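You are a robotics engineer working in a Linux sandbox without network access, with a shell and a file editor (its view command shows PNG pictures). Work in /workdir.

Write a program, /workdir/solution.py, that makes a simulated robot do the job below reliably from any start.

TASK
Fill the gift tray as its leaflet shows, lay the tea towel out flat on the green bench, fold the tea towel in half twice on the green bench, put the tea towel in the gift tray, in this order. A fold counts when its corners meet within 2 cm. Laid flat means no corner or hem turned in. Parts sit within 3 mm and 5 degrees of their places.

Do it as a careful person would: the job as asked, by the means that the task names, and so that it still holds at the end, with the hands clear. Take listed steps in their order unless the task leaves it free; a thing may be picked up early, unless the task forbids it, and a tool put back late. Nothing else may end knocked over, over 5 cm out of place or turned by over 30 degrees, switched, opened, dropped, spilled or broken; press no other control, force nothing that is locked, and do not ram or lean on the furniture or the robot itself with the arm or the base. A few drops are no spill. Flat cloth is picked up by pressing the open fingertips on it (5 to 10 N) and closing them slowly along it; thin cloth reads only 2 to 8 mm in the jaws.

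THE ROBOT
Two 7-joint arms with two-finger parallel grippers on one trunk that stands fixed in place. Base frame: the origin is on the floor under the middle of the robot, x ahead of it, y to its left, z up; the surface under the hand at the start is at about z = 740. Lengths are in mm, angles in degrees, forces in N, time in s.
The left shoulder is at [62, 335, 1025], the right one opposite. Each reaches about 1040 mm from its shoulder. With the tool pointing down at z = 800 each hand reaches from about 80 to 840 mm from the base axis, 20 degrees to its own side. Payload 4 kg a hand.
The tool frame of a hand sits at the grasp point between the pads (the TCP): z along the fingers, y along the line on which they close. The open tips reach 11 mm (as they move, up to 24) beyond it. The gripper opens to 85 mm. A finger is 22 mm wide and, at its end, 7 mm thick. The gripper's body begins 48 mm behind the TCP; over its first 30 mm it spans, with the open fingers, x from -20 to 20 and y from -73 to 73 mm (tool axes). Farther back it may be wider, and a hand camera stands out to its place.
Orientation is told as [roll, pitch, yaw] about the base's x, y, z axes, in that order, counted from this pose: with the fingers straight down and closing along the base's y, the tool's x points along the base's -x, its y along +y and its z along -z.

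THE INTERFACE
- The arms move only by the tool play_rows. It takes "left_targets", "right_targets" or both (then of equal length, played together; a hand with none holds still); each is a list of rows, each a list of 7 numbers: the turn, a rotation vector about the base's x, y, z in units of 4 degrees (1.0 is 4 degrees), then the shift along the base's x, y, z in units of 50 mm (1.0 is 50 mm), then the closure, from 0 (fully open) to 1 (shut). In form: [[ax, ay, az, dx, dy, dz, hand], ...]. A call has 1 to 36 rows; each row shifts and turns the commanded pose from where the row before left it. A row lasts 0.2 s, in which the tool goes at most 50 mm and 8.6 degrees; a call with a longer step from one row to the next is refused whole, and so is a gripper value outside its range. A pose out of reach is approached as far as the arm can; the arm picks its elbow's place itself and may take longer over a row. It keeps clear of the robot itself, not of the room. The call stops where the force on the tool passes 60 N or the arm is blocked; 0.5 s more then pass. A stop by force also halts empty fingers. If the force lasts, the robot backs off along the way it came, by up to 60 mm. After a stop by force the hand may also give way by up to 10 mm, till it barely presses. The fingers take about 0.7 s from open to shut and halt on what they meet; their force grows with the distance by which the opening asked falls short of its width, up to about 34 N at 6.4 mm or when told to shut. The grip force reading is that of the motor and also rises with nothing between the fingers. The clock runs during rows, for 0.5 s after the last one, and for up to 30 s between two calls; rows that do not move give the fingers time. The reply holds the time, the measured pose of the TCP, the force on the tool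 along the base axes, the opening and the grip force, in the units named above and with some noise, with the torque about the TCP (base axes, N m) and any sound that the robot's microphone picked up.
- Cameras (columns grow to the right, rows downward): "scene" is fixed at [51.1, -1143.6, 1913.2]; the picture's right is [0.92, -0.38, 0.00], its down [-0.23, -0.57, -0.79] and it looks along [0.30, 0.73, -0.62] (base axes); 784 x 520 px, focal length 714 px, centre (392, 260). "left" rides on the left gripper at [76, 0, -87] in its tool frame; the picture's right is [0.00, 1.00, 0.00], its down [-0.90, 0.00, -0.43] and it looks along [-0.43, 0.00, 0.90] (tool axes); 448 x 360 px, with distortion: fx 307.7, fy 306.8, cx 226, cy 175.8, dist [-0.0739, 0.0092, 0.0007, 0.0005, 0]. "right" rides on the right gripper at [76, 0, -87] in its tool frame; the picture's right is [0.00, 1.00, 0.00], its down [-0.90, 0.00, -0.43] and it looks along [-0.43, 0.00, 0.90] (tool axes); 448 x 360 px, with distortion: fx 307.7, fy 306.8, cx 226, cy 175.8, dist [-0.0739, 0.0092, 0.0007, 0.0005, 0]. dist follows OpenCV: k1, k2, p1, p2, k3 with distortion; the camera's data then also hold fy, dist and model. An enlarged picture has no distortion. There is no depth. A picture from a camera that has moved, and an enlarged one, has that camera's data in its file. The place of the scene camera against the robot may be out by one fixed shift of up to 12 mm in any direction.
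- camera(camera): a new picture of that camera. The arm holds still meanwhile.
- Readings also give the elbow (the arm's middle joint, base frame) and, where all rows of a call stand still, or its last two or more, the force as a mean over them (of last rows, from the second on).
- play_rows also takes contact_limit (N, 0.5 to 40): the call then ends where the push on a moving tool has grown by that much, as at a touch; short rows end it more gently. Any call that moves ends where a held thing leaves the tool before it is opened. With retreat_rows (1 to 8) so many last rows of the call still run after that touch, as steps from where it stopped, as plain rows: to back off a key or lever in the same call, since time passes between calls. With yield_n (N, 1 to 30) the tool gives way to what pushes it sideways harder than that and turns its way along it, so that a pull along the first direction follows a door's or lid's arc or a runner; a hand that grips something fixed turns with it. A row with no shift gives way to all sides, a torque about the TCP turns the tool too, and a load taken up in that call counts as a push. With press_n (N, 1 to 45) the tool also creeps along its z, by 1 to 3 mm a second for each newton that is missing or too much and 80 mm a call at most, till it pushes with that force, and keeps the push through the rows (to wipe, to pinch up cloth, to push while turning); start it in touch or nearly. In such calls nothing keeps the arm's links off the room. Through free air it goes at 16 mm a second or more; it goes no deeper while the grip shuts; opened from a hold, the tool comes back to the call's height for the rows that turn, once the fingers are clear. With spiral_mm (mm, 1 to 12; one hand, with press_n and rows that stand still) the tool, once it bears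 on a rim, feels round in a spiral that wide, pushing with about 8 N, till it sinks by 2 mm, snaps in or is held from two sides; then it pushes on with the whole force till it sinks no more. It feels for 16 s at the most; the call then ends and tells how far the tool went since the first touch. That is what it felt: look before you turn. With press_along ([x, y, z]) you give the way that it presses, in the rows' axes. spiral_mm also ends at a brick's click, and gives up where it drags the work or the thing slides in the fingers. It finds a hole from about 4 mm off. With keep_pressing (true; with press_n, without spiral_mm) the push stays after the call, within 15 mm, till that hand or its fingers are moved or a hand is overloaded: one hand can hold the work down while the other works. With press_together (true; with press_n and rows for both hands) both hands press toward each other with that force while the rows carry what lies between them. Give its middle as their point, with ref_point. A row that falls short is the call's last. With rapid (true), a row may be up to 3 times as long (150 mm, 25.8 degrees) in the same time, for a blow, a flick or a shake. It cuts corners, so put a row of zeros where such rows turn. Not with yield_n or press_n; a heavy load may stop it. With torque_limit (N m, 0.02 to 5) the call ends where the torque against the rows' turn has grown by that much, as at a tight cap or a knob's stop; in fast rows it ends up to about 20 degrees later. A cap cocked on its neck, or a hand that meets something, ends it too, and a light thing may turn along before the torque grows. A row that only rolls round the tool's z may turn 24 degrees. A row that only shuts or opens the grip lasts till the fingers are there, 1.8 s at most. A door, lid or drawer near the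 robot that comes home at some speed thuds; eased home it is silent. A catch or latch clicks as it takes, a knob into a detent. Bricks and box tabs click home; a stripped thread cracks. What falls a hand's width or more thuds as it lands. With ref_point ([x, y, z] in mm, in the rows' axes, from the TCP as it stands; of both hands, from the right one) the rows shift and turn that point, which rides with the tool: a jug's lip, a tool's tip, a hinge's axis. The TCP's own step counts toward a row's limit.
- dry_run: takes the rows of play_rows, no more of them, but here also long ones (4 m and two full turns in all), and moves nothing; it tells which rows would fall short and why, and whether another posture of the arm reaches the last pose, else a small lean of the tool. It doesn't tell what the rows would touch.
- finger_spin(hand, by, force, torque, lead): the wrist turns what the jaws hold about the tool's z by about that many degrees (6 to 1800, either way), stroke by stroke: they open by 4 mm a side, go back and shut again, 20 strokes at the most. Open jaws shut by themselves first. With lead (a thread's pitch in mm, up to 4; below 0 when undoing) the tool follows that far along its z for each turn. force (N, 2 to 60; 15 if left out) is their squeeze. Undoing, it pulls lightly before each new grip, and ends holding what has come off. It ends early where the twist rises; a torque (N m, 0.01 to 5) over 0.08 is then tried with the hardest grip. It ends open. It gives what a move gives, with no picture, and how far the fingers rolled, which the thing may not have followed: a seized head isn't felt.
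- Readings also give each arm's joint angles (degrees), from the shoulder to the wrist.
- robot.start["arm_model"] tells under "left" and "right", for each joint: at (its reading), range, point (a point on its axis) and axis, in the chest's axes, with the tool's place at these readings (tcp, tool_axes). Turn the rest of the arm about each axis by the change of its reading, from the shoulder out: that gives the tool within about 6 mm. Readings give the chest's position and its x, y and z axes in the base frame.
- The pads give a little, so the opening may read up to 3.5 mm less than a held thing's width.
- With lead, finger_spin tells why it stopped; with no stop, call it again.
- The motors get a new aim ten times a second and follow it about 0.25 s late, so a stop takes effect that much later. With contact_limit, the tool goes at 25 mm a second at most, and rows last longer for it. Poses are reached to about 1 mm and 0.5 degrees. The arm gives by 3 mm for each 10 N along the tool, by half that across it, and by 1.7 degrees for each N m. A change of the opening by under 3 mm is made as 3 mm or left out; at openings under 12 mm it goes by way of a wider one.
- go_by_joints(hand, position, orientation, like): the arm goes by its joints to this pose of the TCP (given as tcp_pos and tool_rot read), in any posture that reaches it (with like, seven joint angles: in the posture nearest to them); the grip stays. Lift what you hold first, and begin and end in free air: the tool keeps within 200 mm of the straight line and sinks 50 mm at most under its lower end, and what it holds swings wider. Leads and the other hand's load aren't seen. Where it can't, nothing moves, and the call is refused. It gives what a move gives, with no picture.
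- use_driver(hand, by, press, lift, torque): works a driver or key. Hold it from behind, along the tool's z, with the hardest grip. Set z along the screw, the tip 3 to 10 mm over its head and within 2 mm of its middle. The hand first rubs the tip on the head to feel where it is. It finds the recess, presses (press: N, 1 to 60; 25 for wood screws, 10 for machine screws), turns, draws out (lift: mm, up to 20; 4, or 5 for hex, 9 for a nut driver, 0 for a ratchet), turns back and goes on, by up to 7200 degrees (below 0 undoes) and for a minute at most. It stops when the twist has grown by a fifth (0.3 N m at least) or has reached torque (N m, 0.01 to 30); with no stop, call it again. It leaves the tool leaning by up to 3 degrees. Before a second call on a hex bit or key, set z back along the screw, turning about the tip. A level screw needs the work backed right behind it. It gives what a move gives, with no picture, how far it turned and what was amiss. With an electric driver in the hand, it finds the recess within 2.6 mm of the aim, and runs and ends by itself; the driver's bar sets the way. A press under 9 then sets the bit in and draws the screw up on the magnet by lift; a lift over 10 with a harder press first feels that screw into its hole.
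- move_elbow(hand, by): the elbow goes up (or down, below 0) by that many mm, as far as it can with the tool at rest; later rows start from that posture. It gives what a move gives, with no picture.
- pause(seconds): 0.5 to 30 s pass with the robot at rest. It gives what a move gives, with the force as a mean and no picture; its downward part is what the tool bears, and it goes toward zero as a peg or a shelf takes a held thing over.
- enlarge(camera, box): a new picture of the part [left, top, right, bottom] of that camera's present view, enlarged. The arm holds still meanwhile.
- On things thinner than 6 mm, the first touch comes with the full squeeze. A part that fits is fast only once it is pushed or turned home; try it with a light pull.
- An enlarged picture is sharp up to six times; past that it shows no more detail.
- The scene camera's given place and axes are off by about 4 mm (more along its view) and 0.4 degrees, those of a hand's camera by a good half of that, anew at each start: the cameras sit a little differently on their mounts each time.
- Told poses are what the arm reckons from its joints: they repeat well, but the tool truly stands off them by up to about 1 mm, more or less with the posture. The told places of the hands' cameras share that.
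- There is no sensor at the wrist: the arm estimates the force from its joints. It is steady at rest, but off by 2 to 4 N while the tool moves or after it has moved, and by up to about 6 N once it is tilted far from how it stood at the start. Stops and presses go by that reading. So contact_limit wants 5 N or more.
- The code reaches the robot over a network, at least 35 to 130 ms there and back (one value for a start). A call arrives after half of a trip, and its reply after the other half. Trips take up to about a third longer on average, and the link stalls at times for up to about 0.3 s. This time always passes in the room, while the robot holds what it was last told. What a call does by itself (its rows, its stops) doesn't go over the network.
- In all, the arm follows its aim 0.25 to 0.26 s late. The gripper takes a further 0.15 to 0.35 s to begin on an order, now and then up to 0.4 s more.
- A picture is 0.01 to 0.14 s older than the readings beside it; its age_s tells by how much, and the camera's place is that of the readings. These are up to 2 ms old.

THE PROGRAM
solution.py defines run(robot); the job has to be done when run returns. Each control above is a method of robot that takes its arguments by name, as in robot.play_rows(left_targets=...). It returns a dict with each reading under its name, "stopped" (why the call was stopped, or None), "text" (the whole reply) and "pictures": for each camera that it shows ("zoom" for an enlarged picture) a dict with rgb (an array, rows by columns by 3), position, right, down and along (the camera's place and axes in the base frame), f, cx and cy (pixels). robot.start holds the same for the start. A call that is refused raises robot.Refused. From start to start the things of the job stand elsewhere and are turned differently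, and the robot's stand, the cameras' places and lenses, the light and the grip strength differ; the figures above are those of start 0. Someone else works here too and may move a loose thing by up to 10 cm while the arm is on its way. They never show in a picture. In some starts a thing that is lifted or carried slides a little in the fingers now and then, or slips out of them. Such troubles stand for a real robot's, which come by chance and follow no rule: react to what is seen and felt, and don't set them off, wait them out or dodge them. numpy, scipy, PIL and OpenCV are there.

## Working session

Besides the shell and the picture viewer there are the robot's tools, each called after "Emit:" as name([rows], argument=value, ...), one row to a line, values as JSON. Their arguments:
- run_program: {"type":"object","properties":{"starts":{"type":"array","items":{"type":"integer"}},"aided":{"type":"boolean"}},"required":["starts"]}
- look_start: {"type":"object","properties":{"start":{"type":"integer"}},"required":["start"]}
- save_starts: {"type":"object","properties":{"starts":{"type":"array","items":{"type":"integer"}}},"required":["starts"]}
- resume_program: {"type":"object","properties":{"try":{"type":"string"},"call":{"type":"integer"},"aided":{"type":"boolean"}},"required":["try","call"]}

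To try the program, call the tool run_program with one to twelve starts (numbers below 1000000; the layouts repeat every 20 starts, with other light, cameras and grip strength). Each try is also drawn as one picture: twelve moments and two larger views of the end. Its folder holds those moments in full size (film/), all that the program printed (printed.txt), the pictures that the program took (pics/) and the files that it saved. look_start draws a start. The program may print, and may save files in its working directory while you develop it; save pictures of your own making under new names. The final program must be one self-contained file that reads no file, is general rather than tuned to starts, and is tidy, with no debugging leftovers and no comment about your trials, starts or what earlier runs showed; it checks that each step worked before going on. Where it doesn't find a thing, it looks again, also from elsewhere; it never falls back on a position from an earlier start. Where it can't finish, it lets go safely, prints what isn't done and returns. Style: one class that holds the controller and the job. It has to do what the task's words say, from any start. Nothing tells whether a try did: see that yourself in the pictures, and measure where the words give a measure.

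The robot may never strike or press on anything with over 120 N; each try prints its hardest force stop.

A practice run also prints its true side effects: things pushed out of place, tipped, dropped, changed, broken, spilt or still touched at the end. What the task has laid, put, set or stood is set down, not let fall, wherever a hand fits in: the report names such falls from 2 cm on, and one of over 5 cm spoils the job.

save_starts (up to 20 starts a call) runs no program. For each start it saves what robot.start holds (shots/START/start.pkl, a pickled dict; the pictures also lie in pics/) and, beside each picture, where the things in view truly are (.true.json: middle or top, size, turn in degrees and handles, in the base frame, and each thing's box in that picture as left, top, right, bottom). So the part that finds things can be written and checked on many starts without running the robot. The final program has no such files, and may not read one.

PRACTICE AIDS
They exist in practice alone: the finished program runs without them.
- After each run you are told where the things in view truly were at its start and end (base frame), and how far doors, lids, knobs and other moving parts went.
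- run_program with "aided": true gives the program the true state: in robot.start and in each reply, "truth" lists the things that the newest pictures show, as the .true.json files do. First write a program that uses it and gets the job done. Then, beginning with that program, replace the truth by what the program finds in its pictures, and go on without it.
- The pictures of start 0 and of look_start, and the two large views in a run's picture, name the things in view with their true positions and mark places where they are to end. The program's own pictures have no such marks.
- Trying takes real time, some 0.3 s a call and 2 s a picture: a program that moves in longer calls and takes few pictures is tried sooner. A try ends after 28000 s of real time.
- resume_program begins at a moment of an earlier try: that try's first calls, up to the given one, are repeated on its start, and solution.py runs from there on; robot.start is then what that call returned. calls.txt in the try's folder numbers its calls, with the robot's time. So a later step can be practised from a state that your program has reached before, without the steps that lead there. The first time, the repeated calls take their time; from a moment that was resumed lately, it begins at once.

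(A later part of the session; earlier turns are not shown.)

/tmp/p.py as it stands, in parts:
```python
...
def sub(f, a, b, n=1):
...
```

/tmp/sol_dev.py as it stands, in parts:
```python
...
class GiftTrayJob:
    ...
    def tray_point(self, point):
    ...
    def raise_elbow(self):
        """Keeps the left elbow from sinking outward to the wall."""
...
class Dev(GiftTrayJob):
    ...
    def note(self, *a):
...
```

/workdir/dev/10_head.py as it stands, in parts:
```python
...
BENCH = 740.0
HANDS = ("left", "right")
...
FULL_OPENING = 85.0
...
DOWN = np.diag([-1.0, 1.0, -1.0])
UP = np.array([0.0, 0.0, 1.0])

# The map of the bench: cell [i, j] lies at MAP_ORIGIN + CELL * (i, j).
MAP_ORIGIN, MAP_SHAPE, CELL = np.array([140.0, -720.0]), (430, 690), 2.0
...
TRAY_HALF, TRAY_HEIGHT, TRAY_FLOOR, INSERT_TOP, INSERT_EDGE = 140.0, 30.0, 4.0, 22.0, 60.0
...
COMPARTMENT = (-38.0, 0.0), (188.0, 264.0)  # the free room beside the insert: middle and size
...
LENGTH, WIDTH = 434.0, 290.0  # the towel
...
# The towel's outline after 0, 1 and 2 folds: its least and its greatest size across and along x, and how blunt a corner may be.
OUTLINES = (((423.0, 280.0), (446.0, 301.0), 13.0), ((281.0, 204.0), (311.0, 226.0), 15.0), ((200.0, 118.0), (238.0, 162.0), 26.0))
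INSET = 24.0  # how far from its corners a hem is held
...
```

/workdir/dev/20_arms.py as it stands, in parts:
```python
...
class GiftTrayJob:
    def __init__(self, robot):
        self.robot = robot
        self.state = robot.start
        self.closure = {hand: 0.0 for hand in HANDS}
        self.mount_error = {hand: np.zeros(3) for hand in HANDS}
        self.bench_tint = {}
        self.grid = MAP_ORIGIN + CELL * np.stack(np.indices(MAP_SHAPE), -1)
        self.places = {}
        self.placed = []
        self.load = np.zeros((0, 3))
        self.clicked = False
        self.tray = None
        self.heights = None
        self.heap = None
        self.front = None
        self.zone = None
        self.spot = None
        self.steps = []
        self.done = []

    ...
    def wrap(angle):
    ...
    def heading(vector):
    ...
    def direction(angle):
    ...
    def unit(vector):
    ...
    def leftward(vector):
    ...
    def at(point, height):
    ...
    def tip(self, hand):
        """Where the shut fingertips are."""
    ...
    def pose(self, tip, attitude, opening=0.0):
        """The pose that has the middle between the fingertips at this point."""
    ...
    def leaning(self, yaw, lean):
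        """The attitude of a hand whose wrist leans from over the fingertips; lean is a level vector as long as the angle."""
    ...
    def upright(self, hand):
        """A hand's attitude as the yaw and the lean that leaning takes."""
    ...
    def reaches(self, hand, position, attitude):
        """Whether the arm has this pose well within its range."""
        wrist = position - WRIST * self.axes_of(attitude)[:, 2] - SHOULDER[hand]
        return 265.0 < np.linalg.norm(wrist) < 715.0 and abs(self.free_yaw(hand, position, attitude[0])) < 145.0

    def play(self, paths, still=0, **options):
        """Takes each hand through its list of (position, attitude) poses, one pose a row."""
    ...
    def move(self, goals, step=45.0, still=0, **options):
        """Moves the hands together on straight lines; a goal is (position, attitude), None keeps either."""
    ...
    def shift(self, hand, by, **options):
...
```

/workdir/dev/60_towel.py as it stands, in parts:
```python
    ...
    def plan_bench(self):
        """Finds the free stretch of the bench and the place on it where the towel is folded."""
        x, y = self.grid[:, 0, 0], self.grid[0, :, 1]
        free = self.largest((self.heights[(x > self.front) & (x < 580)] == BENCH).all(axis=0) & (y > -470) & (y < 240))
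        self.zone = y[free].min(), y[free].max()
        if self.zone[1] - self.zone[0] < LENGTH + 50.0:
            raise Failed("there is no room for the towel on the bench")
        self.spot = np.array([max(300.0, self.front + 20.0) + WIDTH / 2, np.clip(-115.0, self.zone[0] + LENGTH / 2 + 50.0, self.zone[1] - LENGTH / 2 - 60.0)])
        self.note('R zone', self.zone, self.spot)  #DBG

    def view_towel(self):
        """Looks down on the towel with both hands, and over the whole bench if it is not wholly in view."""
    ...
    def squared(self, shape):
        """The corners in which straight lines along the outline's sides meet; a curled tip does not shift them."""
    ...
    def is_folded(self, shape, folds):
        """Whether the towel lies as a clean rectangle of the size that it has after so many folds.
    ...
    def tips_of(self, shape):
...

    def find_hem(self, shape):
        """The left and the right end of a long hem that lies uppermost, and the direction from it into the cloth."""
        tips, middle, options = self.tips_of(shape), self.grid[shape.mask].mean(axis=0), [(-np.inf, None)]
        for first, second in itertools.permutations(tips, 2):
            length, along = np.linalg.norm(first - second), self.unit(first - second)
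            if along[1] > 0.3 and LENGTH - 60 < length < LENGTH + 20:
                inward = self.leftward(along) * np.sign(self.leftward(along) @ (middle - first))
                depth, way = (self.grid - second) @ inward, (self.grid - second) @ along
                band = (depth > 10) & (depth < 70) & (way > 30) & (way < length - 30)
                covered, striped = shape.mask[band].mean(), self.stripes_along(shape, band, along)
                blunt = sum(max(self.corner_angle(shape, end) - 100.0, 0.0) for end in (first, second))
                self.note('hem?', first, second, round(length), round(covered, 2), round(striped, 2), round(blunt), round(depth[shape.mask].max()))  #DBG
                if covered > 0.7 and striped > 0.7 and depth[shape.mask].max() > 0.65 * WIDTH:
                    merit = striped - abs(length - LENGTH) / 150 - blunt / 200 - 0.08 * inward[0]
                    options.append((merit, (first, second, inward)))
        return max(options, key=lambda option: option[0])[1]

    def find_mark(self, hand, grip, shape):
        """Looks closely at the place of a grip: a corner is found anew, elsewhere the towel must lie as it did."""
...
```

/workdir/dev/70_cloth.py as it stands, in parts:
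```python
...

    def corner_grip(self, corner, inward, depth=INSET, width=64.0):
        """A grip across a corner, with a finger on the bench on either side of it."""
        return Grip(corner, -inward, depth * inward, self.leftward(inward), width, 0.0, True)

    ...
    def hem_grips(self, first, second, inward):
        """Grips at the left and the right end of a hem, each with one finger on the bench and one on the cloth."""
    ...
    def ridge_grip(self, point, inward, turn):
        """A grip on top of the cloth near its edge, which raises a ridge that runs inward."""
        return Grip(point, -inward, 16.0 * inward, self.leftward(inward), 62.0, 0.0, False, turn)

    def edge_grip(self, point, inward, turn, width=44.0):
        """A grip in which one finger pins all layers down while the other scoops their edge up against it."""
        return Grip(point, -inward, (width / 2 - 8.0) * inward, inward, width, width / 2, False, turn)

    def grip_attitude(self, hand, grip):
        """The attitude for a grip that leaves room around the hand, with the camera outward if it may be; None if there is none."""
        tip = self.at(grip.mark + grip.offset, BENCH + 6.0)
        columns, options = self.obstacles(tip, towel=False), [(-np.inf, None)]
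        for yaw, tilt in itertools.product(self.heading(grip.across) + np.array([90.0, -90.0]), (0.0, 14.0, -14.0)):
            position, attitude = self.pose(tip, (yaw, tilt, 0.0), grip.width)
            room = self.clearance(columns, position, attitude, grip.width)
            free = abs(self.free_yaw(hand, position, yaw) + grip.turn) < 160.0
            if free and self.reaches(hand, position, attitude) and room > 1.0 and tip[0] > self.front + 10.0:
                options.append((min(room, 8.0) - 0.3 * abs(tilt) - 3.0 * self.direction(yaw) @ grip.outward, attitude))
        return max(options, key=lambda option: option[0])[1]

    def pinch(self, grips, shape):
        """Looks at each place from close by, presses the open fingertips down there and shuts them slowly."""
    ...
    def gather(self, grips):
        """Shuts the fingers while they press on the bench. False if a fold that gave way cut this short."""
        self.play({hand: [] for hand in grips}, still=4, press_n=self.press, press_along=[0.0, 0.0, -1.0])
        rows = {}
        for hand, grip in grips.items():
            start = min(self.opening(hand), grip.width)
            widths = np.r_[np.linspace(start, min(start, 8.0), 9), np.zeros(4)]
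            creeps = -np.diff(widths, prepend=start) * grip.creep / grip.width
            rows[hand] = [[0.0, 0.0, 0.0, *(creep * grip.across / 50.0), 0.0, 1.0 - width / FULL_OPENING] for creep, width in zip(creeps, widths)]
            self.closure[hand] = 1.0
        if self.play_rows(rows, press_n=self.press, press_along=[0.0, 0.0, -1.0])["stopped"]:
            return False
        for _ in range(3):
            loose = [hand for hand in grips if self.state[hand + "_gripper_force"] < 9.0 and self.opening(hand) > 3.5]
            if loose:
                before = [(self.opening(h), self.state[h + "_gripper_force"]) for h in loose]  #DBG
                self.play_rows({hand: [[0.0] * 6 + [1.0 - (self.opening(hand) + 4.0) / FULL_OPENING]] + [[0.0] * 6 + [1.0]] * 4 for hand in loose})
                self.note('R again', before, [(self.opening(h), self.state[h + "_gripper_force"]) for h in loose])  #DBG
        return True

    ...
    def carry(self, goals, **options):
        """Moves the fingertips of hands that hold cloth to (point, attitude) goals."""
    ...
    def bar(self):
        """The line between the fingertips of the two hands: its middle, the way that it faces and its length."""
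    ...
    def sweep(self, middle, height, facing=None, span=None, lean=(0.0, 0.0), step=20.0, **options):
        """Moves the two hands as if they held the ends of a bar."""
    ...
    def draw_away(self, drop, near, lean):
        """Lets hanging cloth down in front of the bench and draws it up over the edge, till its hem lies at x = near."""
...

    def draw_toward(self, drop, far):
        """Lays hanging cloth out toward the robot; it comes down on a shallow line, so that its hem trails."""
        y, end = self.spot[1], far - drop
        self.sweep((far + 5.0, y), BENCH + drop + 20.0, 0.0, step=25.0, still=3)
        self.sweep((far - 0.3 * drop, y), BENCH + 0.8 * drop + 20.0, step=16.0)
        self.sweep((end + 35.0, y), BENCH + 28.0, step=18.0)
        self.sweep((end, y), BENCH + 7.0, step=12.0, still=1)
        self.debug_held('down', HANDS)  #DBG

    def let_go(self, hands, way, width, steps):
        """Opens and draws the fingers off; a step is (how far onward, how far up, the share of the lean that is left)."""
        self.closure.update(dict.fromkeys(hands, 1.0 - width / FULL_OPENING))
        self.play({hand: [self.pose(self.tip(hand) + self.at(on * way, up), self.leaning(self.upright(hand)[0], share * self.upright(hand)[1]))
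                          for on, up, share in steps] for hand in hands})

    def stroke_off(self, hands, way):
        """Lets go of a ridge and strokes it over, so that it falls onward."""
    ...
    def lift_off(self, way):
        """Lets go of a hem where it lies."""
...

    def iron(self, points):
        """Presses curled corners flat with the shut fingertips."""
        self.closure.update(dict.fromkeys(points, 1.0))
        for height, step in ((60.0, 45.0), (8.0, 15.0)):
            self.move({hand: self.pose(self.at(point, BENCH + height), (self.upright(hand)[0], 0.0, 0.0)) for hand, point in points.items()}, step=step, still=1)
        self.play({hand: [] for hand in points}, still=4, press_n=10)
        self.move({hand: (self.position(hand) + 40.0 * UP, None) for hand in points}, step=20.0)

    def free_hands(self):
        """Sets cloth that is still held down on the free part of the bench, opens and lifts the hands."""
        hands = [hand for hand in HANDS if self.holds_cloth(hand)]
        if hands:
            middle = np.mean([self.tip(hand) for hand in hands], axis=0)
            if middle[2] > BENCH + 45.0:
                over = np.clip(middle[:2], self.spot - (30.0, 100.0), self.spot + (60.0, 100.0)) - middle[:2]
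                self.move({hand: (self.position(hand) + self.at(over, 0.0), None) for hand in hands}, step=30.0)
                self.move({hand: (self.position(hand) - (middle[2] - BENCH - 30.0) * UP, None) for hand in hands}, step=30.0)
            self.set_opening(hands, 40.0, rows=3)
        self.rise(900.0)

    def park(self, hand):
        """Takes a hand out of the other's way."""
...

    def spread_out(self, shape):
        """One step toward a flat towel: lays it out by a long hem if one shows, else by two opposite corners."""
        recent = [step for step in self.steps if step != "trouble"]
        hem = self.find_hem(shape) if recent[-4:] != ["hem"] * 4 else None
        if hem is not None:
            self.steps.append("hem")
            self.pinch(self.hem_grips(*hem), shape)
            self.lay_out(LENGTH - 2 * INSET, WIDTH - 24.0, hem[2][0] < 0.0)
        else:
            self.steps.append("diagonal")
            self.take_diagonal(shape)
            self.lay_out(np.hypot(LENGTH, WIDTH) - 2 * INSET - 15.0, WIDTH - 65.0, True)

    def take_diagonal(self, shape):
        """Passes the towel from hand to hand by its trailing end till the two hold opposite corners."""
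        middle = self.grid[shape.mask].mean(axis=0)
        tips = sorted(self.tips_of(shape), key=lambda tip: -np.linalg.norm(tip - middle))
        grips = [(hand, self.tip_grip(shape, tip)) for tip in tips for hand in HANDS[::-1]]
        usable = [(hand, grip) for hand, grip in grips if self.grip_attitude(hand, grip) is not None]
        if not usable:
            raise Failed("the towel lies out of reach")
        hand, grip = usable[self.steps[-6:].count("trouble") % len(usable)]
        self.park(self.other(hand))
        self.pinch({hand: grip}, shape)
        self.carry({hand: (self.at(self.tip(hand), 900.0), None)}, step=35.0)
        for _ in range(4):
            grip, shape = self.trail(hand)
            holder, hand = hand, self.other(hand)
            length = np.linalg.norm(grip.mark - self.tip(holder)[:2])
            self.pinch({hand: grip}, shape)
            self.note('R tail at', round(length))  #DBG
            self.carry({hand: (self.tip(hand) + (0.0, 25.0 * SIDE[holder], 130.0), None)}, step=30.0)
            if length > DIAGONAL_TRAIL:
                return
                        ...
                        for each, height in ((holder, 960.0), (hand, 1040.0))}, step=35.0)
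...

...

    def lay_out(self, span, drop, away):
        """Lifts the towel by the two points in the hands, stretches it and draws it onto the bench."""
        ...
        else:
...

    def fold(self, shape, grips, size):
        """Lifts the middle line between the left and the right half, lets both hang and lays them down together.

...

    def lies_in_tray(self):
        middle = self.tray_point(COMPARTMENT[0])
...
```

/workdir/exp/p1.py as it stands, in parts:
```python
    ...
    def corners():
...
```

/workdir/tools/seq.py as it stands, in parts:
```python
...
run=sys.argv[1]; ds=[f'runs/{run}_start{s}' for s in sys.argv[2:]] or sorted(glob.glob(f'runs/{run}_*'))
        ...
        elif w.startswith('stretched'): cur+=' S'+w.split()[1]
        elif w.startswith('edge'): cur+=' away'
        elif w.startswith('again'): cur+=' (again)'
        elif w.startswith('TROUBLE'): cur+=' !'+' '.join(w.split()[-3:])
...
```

```bash
cd /workdir; cat > /tmp/e.py <<'EOF'
exec(open('/tmp/p.py').read())
s=open('dev/70_cloth.py').read()
def cut(a,b,new):
    global s
    i=s.index(a); k=s.index(b,i); s=s[:i]+new+s[k:]
cut('    def edge_grip(','    def grip_attitude(','')
s=s.replace('self.leftward(inward), 62.0, 0.0, False, turn)','self.leftward(inward), 66.0, 0.0, False, turn)')
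s=s.replace('''    def corner_grip(self, corner, inward, depth=INSET, width=64.0):''','''    def corner_grip(self, corner, inward, depth=INSET, width=64.0, turn=0.0):''').replace("self.leftward(inward), width, 0.0, True)","self.leftward(inward), width, 0.0, True, turn)")
s=s.replace('''        for yaw, tilt in itertools.product(self.heading(grip.across) + np.array([90.0, -90.0]), (0.0, 14.0, -14.0)):
            position, attitude = self.pose(tip, (yaw, tilt, 0.0), grip.width)
''','''        for side, tilt in itertools.product((1.0, -1.0), (0.0, 12.0, -12.0, 24.0, -24.0)):
            yaw = self.heading(grip.across) - 90.0 * side
            position, attitude = self.pose(tip, (yaw, tilt, 2.5 * side if grip.creep else 0.0), grip.width)
''')
s=s.replace("np.linspace(start, min(start, 8.0), 9), np.zeros(4)]","np.linspace(start, min(start, 8.0), 8)[1:], np.zeros(3)]")
s=s.replace("self.press","8").replace("        8 = 8  #DBG\n","")
cut('    def draw_toward(','    def let_go(','''    def draw_toward(self, drop):
        """Lays hanging cloth out toward the robot; it comes down on a shallow line, so that its hem trails."""
        y, end = self.spot[1], self.spot[0] - WIDTH / 2 + 22.0
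        start = min(self.back - 25.0, end + drop + 60.0)
        self.sweep((start, y), BENCH + drop + 20.0, 0.0, step=25.0, still=3)
        self.sweep((start - 0.4 * drop, y), BENCH + 0.83 * drop + 10.0, step=30.0)
        self.sweep((end + 35.0, y), BENCH + 28.0, step=24.0)
        self.sweep((end, y), BENCH + 7.0, step=12.0, still=1)
        self.debug_held('down', HANDS)  #DBG

''')
cut('    def iron(','    def free_hands(','''    def brush_off(self, way):
        """Lets go of a hem that was turned over, and brushes its edge onward with the hind fingers."""
        self.let_go(HANDS, way, 40.0, [(0, -1, 1.0), (0, -1, 1.0), (0, -1, 1.0), (0, -1, 1.0)])
        self.let_go(HANDS, way, 34.0, [(8, -3, 1.0), (18, -3, 1.0), (28, -3, 1.0), (39, -3, 1.0), (39, 12, 1.0), (30, 50, 1.0)])

    def iron(self, hand, point):
        """Presses a curled corner flat with the shut fingertips."""
        self.closure[hand] = 1.0
        for height, step in ((60.0, 45.0), (16.0, 15.0)):
            self.move({hand: self.pose(self.at(point, BENCH + height), (self.upright(hand)[0], 0.0, 0.0))}, step=step, still=1)
        self.play({hand: []}, still=5, press_n=10)
        self.shift(hand, 60.0 * UP, step=20.0)

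''')
cut('    def spread_out(','    def take_diagonal(','''    def spread_out(self, shape):
        """One step toward a flat towel: lays it out by a long hem if one shows, else by two opposite corners."""
        recent = [step for step in self.steps if step != "trouble"]
        hems = self.find_hems(shape) if recent[-8:] != ["hem"] * 8 else []
        hems = [hem for hem in hems if all(self.grip_attitude(hand, grip) is not None for hand, grip in self.hem_grips(*hem).items())]
        if hems:
            way = (len(recent) + self.style) % 3 if recent[-1:] == ["hem"] else 0
            self.note('R way', way, 'near' if hems[0][2][0] > 0 else 'far')  #DBG
            self.steps.append("hem")
            self.pinch(self.hem_grips(*hems[0]), shape)
            self.stretch(LENGTH - 2 * INSET, WIDTH - 24.0)
            if way == 2:
                self.draw_toward(WIDTH - 24.0)
                self.lift_off(-AHEAD)
            elif way == 1:
                self.draw_away(WIDTH - 24.0, self.spot[0] - WIDTH / 2, 25.0)
                self.stroke_off(HANDS, AHEAD)
            else:
                self.draw_away(WIDTH - 24.0, self.spot[0] - WIDTH / 2, 0.0)
                self.brush_off(AHEAD)
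        else:
            self.steps.append("diagonal")
            self.take_diagonal(shape)
            self.stretch(np.hypot(LENGTH, WIDTH) - 2 * INSET - 15.0, WIDTH - 65.0)
            self.draw_away(WIDTH - 65.0, self.spot[0] - WIDTH / 2 + 10.0, 0.0)
            self.lift_off(AHEAD)

''')
cut('    def lay_out(','    def fold(self','''    def stretch(self, span, drop):
        """Lifts the towel by the two points in the hands and pulls them apart."""
        middle, _, length = self.bar()
        self.sweep(middle, 900.0, span=min(length, span) - 15.0, step=30.0)
        self.sweep((420.0, self.spot[1]), BENCH + drop + 60.0, 0.0, step=30.0)
        self.sweep((420.0, self.spot[1]), BENCH + drop + 60.0, 0.0, span, step=5.0, contact_limit=6)
        self.debug_held(f'stretched {self.bar()[2]:.0f}', HANDS)  #DBG

''')
cut('    def fold(self','    def lies_in_tray(','''    def fold(self, shape, size):
        """Raises the line between the left and the right half to a ridge, lets both hang and lays them down together.

        The ridge ends on the far side, and what was the far side ends on the left.
        """
        self.steps.append("fold")
        (a, b, c, d), turn = self.squared(shape), 110.0 - self.heading(shape.ahead)
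        self.pinch({"left": self.ridge_grip((b + c) / 2, -shape.ahead, turn), "right": self.ridge_grip((a + d) / 2, shape.ahead, turn)}, shape)
        middle, _, span = self.bar()
        drop = size / 2 - 22.0
        self.sweep(middle, BENCH + drop + 40.0, span=span, step=18.0)
        self.sweep((380.0, self.spot[1]), BENCH + drop + 40.0, 0.0, span, step=22.0)
        self.debug_held('hang', HANDS)  #DBG
        self.draw_away(drop, self.spot[0] - WIDTH / 2 + 40.0, 28.0)
        self.stroke_off(HANDS, AHEAD)

    def fold_first(self, shape):
        self.fold(shape, LENGTH)

    def fold_second(self, shape):
        self.fold(shape, WIDTH)

    def put_in_tray(self, shape):
        """Takes the packet across the corner in which all four lie, and lays it down in the free room like a card."""
        self.steps.append("tray")
        corner, inward = shape.corners[3], self.unit(shape.left + shape.ahead)
        if self.style % 2:
            corner, inward = shape.corners[1], -inward
        along = self.direction(self.tray[2] + 90.0)
        along *= np.sign(along[0])
        across = self.leftward(along)
        turn = self.wrap(self.heading(across - along) - self.heading(inward))
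        self.park("right")
        self.pinch({"left": self.corner_grip(corner, inward, 29.0, FULL_OPENING, turn - 70.0)}, shape)
        length, yaw = np.hypot(LENGTH, WIDTH) / 2 - 29.0, self.upright("left")[0] + turn
        end = self.tray_point(COMPARTMENT[0]) + (LENGTH / 4 - 18.0) * along - (WIDTH / 4 - 24.0) * across
        way, held = self.unit(LENGTH * along - WIDTH * across), self.tip("left")[:2]

        def on_arc(foot, outward, angle, floor):
            return self.at(foot + (length - 10.0) * np.cos(np.radians(angle)) * outward, floor + (length - 10.0) * np.sin(np.radians(angle)))

        foot = held + length * inward
        for angle in (30.0, 65.0):
            self.carry({"left": (on_arc(foot, -inward, angle, BENCH), None)}, step=22.0)
        self.carry({"left": (self.at(held + 0.7 * length * inward, BENCH + length + 105.0), None)}, step=25.0)
        self.debug_held('packet', ['left'])  #DBG
        foot, lean = end - length * way, 8.0 * along - 22.0 * across
        self.carry({"left": (self.at(foot + 100.0 * way, BENCH + length + 105.0), self.leaning(yaw, lean))}, step=25.0)
        self.raise_elbow()
        self.carry({"left": (self.at(foot + 25.0 * way, BENCH + length + 45.0), None)}, step=20.0, still=3)
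        for angle, share in ((84.0, 1.0), (60.0, 1.0), (35.0, 0.6), (15.0, 0.2)):
            self.carry({"left": (on_arc(foot, way, angle, BENCH + TRAY_FLOOR), self.leaning(yaw, share * lean))}, step=18.0)
            if angle > 80: self.debug_held('landing', ['left'])  #DBG
        self.carry({"left": (self.at(end, BENCH + TRAY_FLOOR + 6.0), (yaw, 0.0, 0.0))}, step=12.0, still=1)
        self.debug_held('down', ['left'])  #DBG
        self.let_go(["left"], way, 32.0, [(0, 0, 1.0), (0, 1, 1.0), (0, 2, 1.0), (0, 3, 1.0), (0, 12, 1.0), (0, 35, 1.0), (0, 70, 1.0)])
        self.debug_held('free', ['left'])  #DBG
        self.iron("left", end + 10.0 * way)
        return self.lies_in_tray()

''')
open('dev/70_cloth.py','w').write(s)
s=open('dev/60_towel.py').read()
cut('        self.spot = np.array(','        self.note(\'R zone','''        middle = np.clip(-135.0, self.zone[0] + LENGTH / 2 + 50.0, self.zone[1] - LENGTH / 2 - 60.0)
        self.back = x[np.argmax((self.heights[:, np.abs(y - middle) < LENGTH / 2 + 10.0] > BENCH).any(axis=1) & (x > 580) | (x > 700))]
        self.spot = np.array([max(min(self.back - 200.0, 455.0), self.front + 25.0 + WIDTH / 2), middle])
''')
s=s.replace("self.note('R zone', self.zone, self.spot)","self.note('R zone', np.array(self.zone), self.spot, self.back)")
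s=s.replace('''    def find_hem(self, shape):
        """The left and the right end of a long hem that lies uppermost, and the direction from it into the cloth."""
        tips, middle, options = self.tips_of(shape), self.grid[shape.mask].mean(axis=0), [(-np.inf, None)]''','''    def find_hems(self, shape):
        """The long hems that lie uppermost, the best first: each as its left and right end and the way into the cloth."""
        tips, middle, options = self.tips_of(shape), self.grid[shape.mask].mean(axis=0), []''')
s=s.replace("- blunt / 200 - 0.08 * inward[0]","- blunt / 200 + 0.25 * inward[0]").replace("        return max(options, key=lambda option: option[0])[1]\n\n    def find_mark","        return [hem for _, hem in sorted(options, key=lambda option: -option[0])]\n\n    def find_mark")
open('dev/60_towel.py','w').write(s)
sub('dev/10_head.py','UP = np.array([0.0, 0.0, 1.0])\n','UP = np.array([0.0, 0.0, 1.0])\nAHEAD = np.array([1.0, 0.0])\n')
sub('dev/10_head.py','(446.0, 301.0), 13.0)','(446.0, 301.0), 11.0)')
sub('dev/20_arms.py','        self.zone = None\n','        self.back = None\n        self.zone = None\n')
sub('dev/20_arms.py','return 265.0 < np','return 258.0 < np')
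sub('tools/seq.py',"        elif w.startswith('edge'): cur+=' away'\n","        elif w.startswith('way'): cur+=' '+w\n")
EOF
python3 /tmp/e.py; cat > exp/all.py <<'EOF'
def experiment(j):
    j.style=j.variant()%6; j.note('R style',j.style)
    real=j.view_towel; n=[0]
    class Stop(Exception): pass
    def view():
        n[0]+=1
        if j.steps[-1:]==['tray']: raise Stop()
        shape=real()
        if n[0]>11 or (j.steps[-2:]==['fold','fold'] and not j.is_folded(shape,2) and j.put_in_tray(shape) is not None): raise Stop()
        return shape
    j.view_towel=view
    try: j.run()
    except Stop: pass
EOF
cat > exp/m5.py <<'EOF'
def experiment(j):
    j.refind(); j.plan_bench()
    j.fold_first(j.view_towel())
    shape=j.view_towel(); j.is_folded(shape,1); j.note('R HALF',j.n)
    j.fold_second(shape)
    shape=j.view_towel(); j.is_folded(shape,2); j.note('R PACKET',j.n)
    j.put_in_tray(shape)
EOF
python3 tools/build.py m5; python3 tools/check.py | grep -v 'unused local'
```

```text
undefined attrs {'style', 'shots'}
unused methods {'run'}
unused attrs {'variant'}
unused globals {'json'}
```

```bash
cd /workdir && ls && wc -l dev/*.py exp/all.py && cat exp/all.py && cat dev/dbg.py
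```

```text
dev
exp
pics
runs
shots
solution.py
start0
tmp_v
tools
view
    72 dev/10_head.py
   172 dev/20_arms.py
   289 dev/30_see.py
    88 dev/40_room.py
   234 dev/50_fill.py
   132 dev/60_towel.py
   374 dev/70_cloth.py
    53 dev/base0.py
   108 dev/dbg.py
   294 dev/dbg_old.py
    13 exp/all.py
  1829 total
def experiment(j):
    j.style=j.variant()%6; j.note('R style',j.style)
    real=j.view_towel; n=[0]
    class Stop(Exception): pass
    def view():
        n[0]+=1
        if j.steps[-1:]==['tray']: raise Stop()
        shape=real()
        if n[0]>11 or (j.steps[-2:]==['fold','fold'] and not j.is_folded(shape,2) and j.put_in_tray(shape) is not None): raise Stop()
        return shape
    j.view_towel=view
    try: j.run()
    except Stop: pass


import json, pickle, time, traceback
np.set_printoptions(precision=1, suppress=True, linewidth=250)
class Dev(GiftTrayJob):
    shots = 1; press = 8; style = 0
    def __init__(self, robot):
        self.f = open('log.txt', 'w'); self.n = 0; self.truth = {}; self.t0 = time.time(); self.k = 0
        super().__init__(robot); self.take(robot.start)
    def take(self, r):
        for o in r.get('truth') or []:
            self.truth[o['name'] + ('_top' if 'top' in o else '')] = o
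    def note(self, *a):
        print('#', *a, file=self.f, flush=True)
    def call(self, control, **k):
        self.n += 1
        try: r = super().call(control, **k)
        except Exception as e:
            self.note('REFUSED', control, e); self.n -= 1; raise
        self.take(r)
        if 'left_tcp_pos' in r:
            hs = [h for h in HANDS if h + '_targets' in k or k.get('hand') == h] or HANDS
            o = {a: b for a, b in k.items() if 'targets' not in a}
            s = f"[{self.n} t{r['t']:.0f}] " + ('' if control == 'play_rows' else control + ' ') + (str(o) if o else '')
            for h in hs:
                s += f" {h[0].upper()} p{r[h+'_tcp_pos']} a{[round(v) for v in r[h+'_tool_rot'][::-1]]} F{r[h+'_wrist_force']} o{r[h+'_opening']} g{r[h+'_gripper_force']} j3={r[h+'_joint angles'][2]:.0f} j7={r[h+'_joint angles'][6]:.0f} ey={r[h+'_elbow'][1]:.0f}".replace(', ', ' ')
            extra = [l for l in r['text'].split('\n') if not l.startswith(('t:', 'left_', 'right_', 'chest', 'left joints', 'right joints'))]
            print(s, ' | '.join(extra), file=self.f, flush=True)
        return r
    def dump(self, name, obj):
        self.k += 1; pickle.dump(obj, open(f'{self.k:03d}_{name}.pkl', 'wb'))
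    def show(self, name, im):
        self.k += 1; cv2.imwrite(f'{self.k:03d}_{name}.jpg', np.clip(im, 0, 255).astype(np.uint8)[:, :, ::-1]); self.note('saved', f'{self.k:03d}_{name}')
    def true_towel(self):
        if not self.truth: return None
        t = self.truth.get('tea towel')
        if t: self.note('TRUE towel', np.array(t['own_corners']).astype(int).tolist(), t['lies_open'], t['top_z']); return np.array(t['own_corners'])
def run(robot):
    j = Dev(robot)
    try: experiment(j)
    except Exception: j.note(traceback.format_exc()); print('CRASH', traceback.format_exc()[-300:])
    j.note('real time', round(time.time() - j.t0))
def _debug_rings(self, picture, pts, share, score, args):
    self.dump('ring', ({k: v for k, v in picture.items() if k not in ('tint', 'free')}, args, self.mount_error, dict(self.truth))); self.k -= 1
    im = picture['rgb'].copy()
    im[picture['free'] < 0.5] //= 2
    for u, v in self.project(picture, pts[::2]):
        cv2.circle(im, (int(round(u)), int(round(v))), 1, (255, 0, 255), -1)
    cv2.putText(im, f'{share:.2f} {score:.2f}', (5, 350), 0, 0.6, (255, 255, 0), 2)
    self.show('ring', im)
Dev.debug_rings = _debug_rings
NAMES = dict(zip(PARTS, ['candle tin', 'tin lid', 'match jar', 'jar cork', 'beeswax votive']))
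def _true_part(self, name):
    o = self.truth.get(NAMES[name])
    if o: self.note('TRUE', name, o['centre'], o['foot_top_z'], 'tilt', o['tilt'], 'yaw', o['yaw'])
def _true_tray_frame(self, p):
    o = self.truth.get('gift tray')
    if not o: return None
    a = self.direction(o['yaw']); d = p[:2] - o['centre'][:2]
    return np.array([d @ a, d @ [-a[1], a[0]]])
Dev.true_part = _true_part; Dev.true_tray_frame = _true_tray_frame

def _resume(self):
    for h in HANDS: self.closure[h] = 1.0 if self.opening(h) < 12 else 1 - min(self.opening(h) / 85, 1)
Dev.resume = _resume
def _variant(self):
    import os
    for k in range(40):
        try: os.mkdir(f'/workdir/tmp_v/{k}'); return k
        except FileExistsError: continue
Dev.variant = _variant
def _true_line(self):
    t = self.truth.get('tea towel')
    if not t: return ''
    c = np.array(t['own_corners']); d = [round(np.linalg.norm(c[a] - c[b])) for a, b in ((0, 1), (3, 2), (0, 3), (1, 2), (0, 2), (1, 3))]
    return f"TRUE {c.astype(int).tolist()} open {t['lies_open']} top {t['top_z']:.0f} d {d}".replace(', ', ',')
Dev.true_line = _true_line
def _rgb(t):
    g = np.exp(t[..., 2] + 5.0); return np.clip(np.dstack([g * np.exp(t[..., 0] - .23), g, g * np.exp(t[..., 1] - .21)]), 0, 255).astype(np.uint8)
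def _debug_shape(self, pictures, tints, seen, mask):
    self.dump('shape', ([{k: v for k, v in p.items() if k not in ('tint', 'free')} for p in pictures], dict(self.truth), self.mount_error, self.bench_tint)); self.k -= 1
    im = _rgb(tints) * seen[..., None].astype(np.uint8)
    im[mask & ~ndimage.binary_erosion(mask)] = (0, 0, 255)
    t = self.truth.get('tea towel')
    for c in (t['own_corners'] if t else []):
        i, k = ((np.array(c[:2]) - MAP_ORIGIN) / CELL).round().astype(int); cv2.circle(im, (int(k), int(i)), 3, (255, 255, 0), 1)
    lo = 100 if not mask.any() or self.grid[mask][:, 1].mean() < 150 else 290
    self.show('shape', np.ascontiguousarray(im[10:290, lo:lo + 400][::-1, ::-1])); self.note('R view', self.true_line())
Dev.debug_shape = _debug_shape
def _debug_corner(self, picture, guess, corner):
    im = picture['rgb'].copy()
    for p, col in ((guess, (0, 0, 255)), (corner, (255, 255, 0))):
        if p is not None: cv2.circle(im, tuple(int(v) for v in self.project(picture, self.at(p, 743.0))), 4, col, 1)
    self.show('corner', im)
    t = self.truth.get('tea towel'); near = None
    if t and corner is not None:
        c = np.array(t['own_corners']); near = (c - self.at(corner, 740))[np.argsort(np.linalg.norm(c[:, :2] - corner, axis=1))[:2]].round().tolist()
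    self.note('corner', guess, corner, 'true minus seen', near)
Dev.debug_corner = _debug_corner
def _debug_held(self, what, hands):
    if self.truth:
        for h in list(hands)[:self.shots]: self.show(what.split()[0], self.call('camera', camera=h)['pictures'][h]['rgb'])
    self.note('R', what, self.n, [self.opening(h) for h in hands], [self.tip(h).round().astype(int).tolist() for h in hands], self.true_line())
Dev.debug_held = _debug_held
def _refind(self):
    self.resume(); self.survey(); self.placed = [s[0] for s in STEPS]; self.done = [JOBS[0]]
    for name, well, _ in STEPS: self.places[name] = self.at(self.tray_point(WELLS[well][0]), BENCH + SEAT[name] + PARTS[name].height)
Dev.refind = _refind
```

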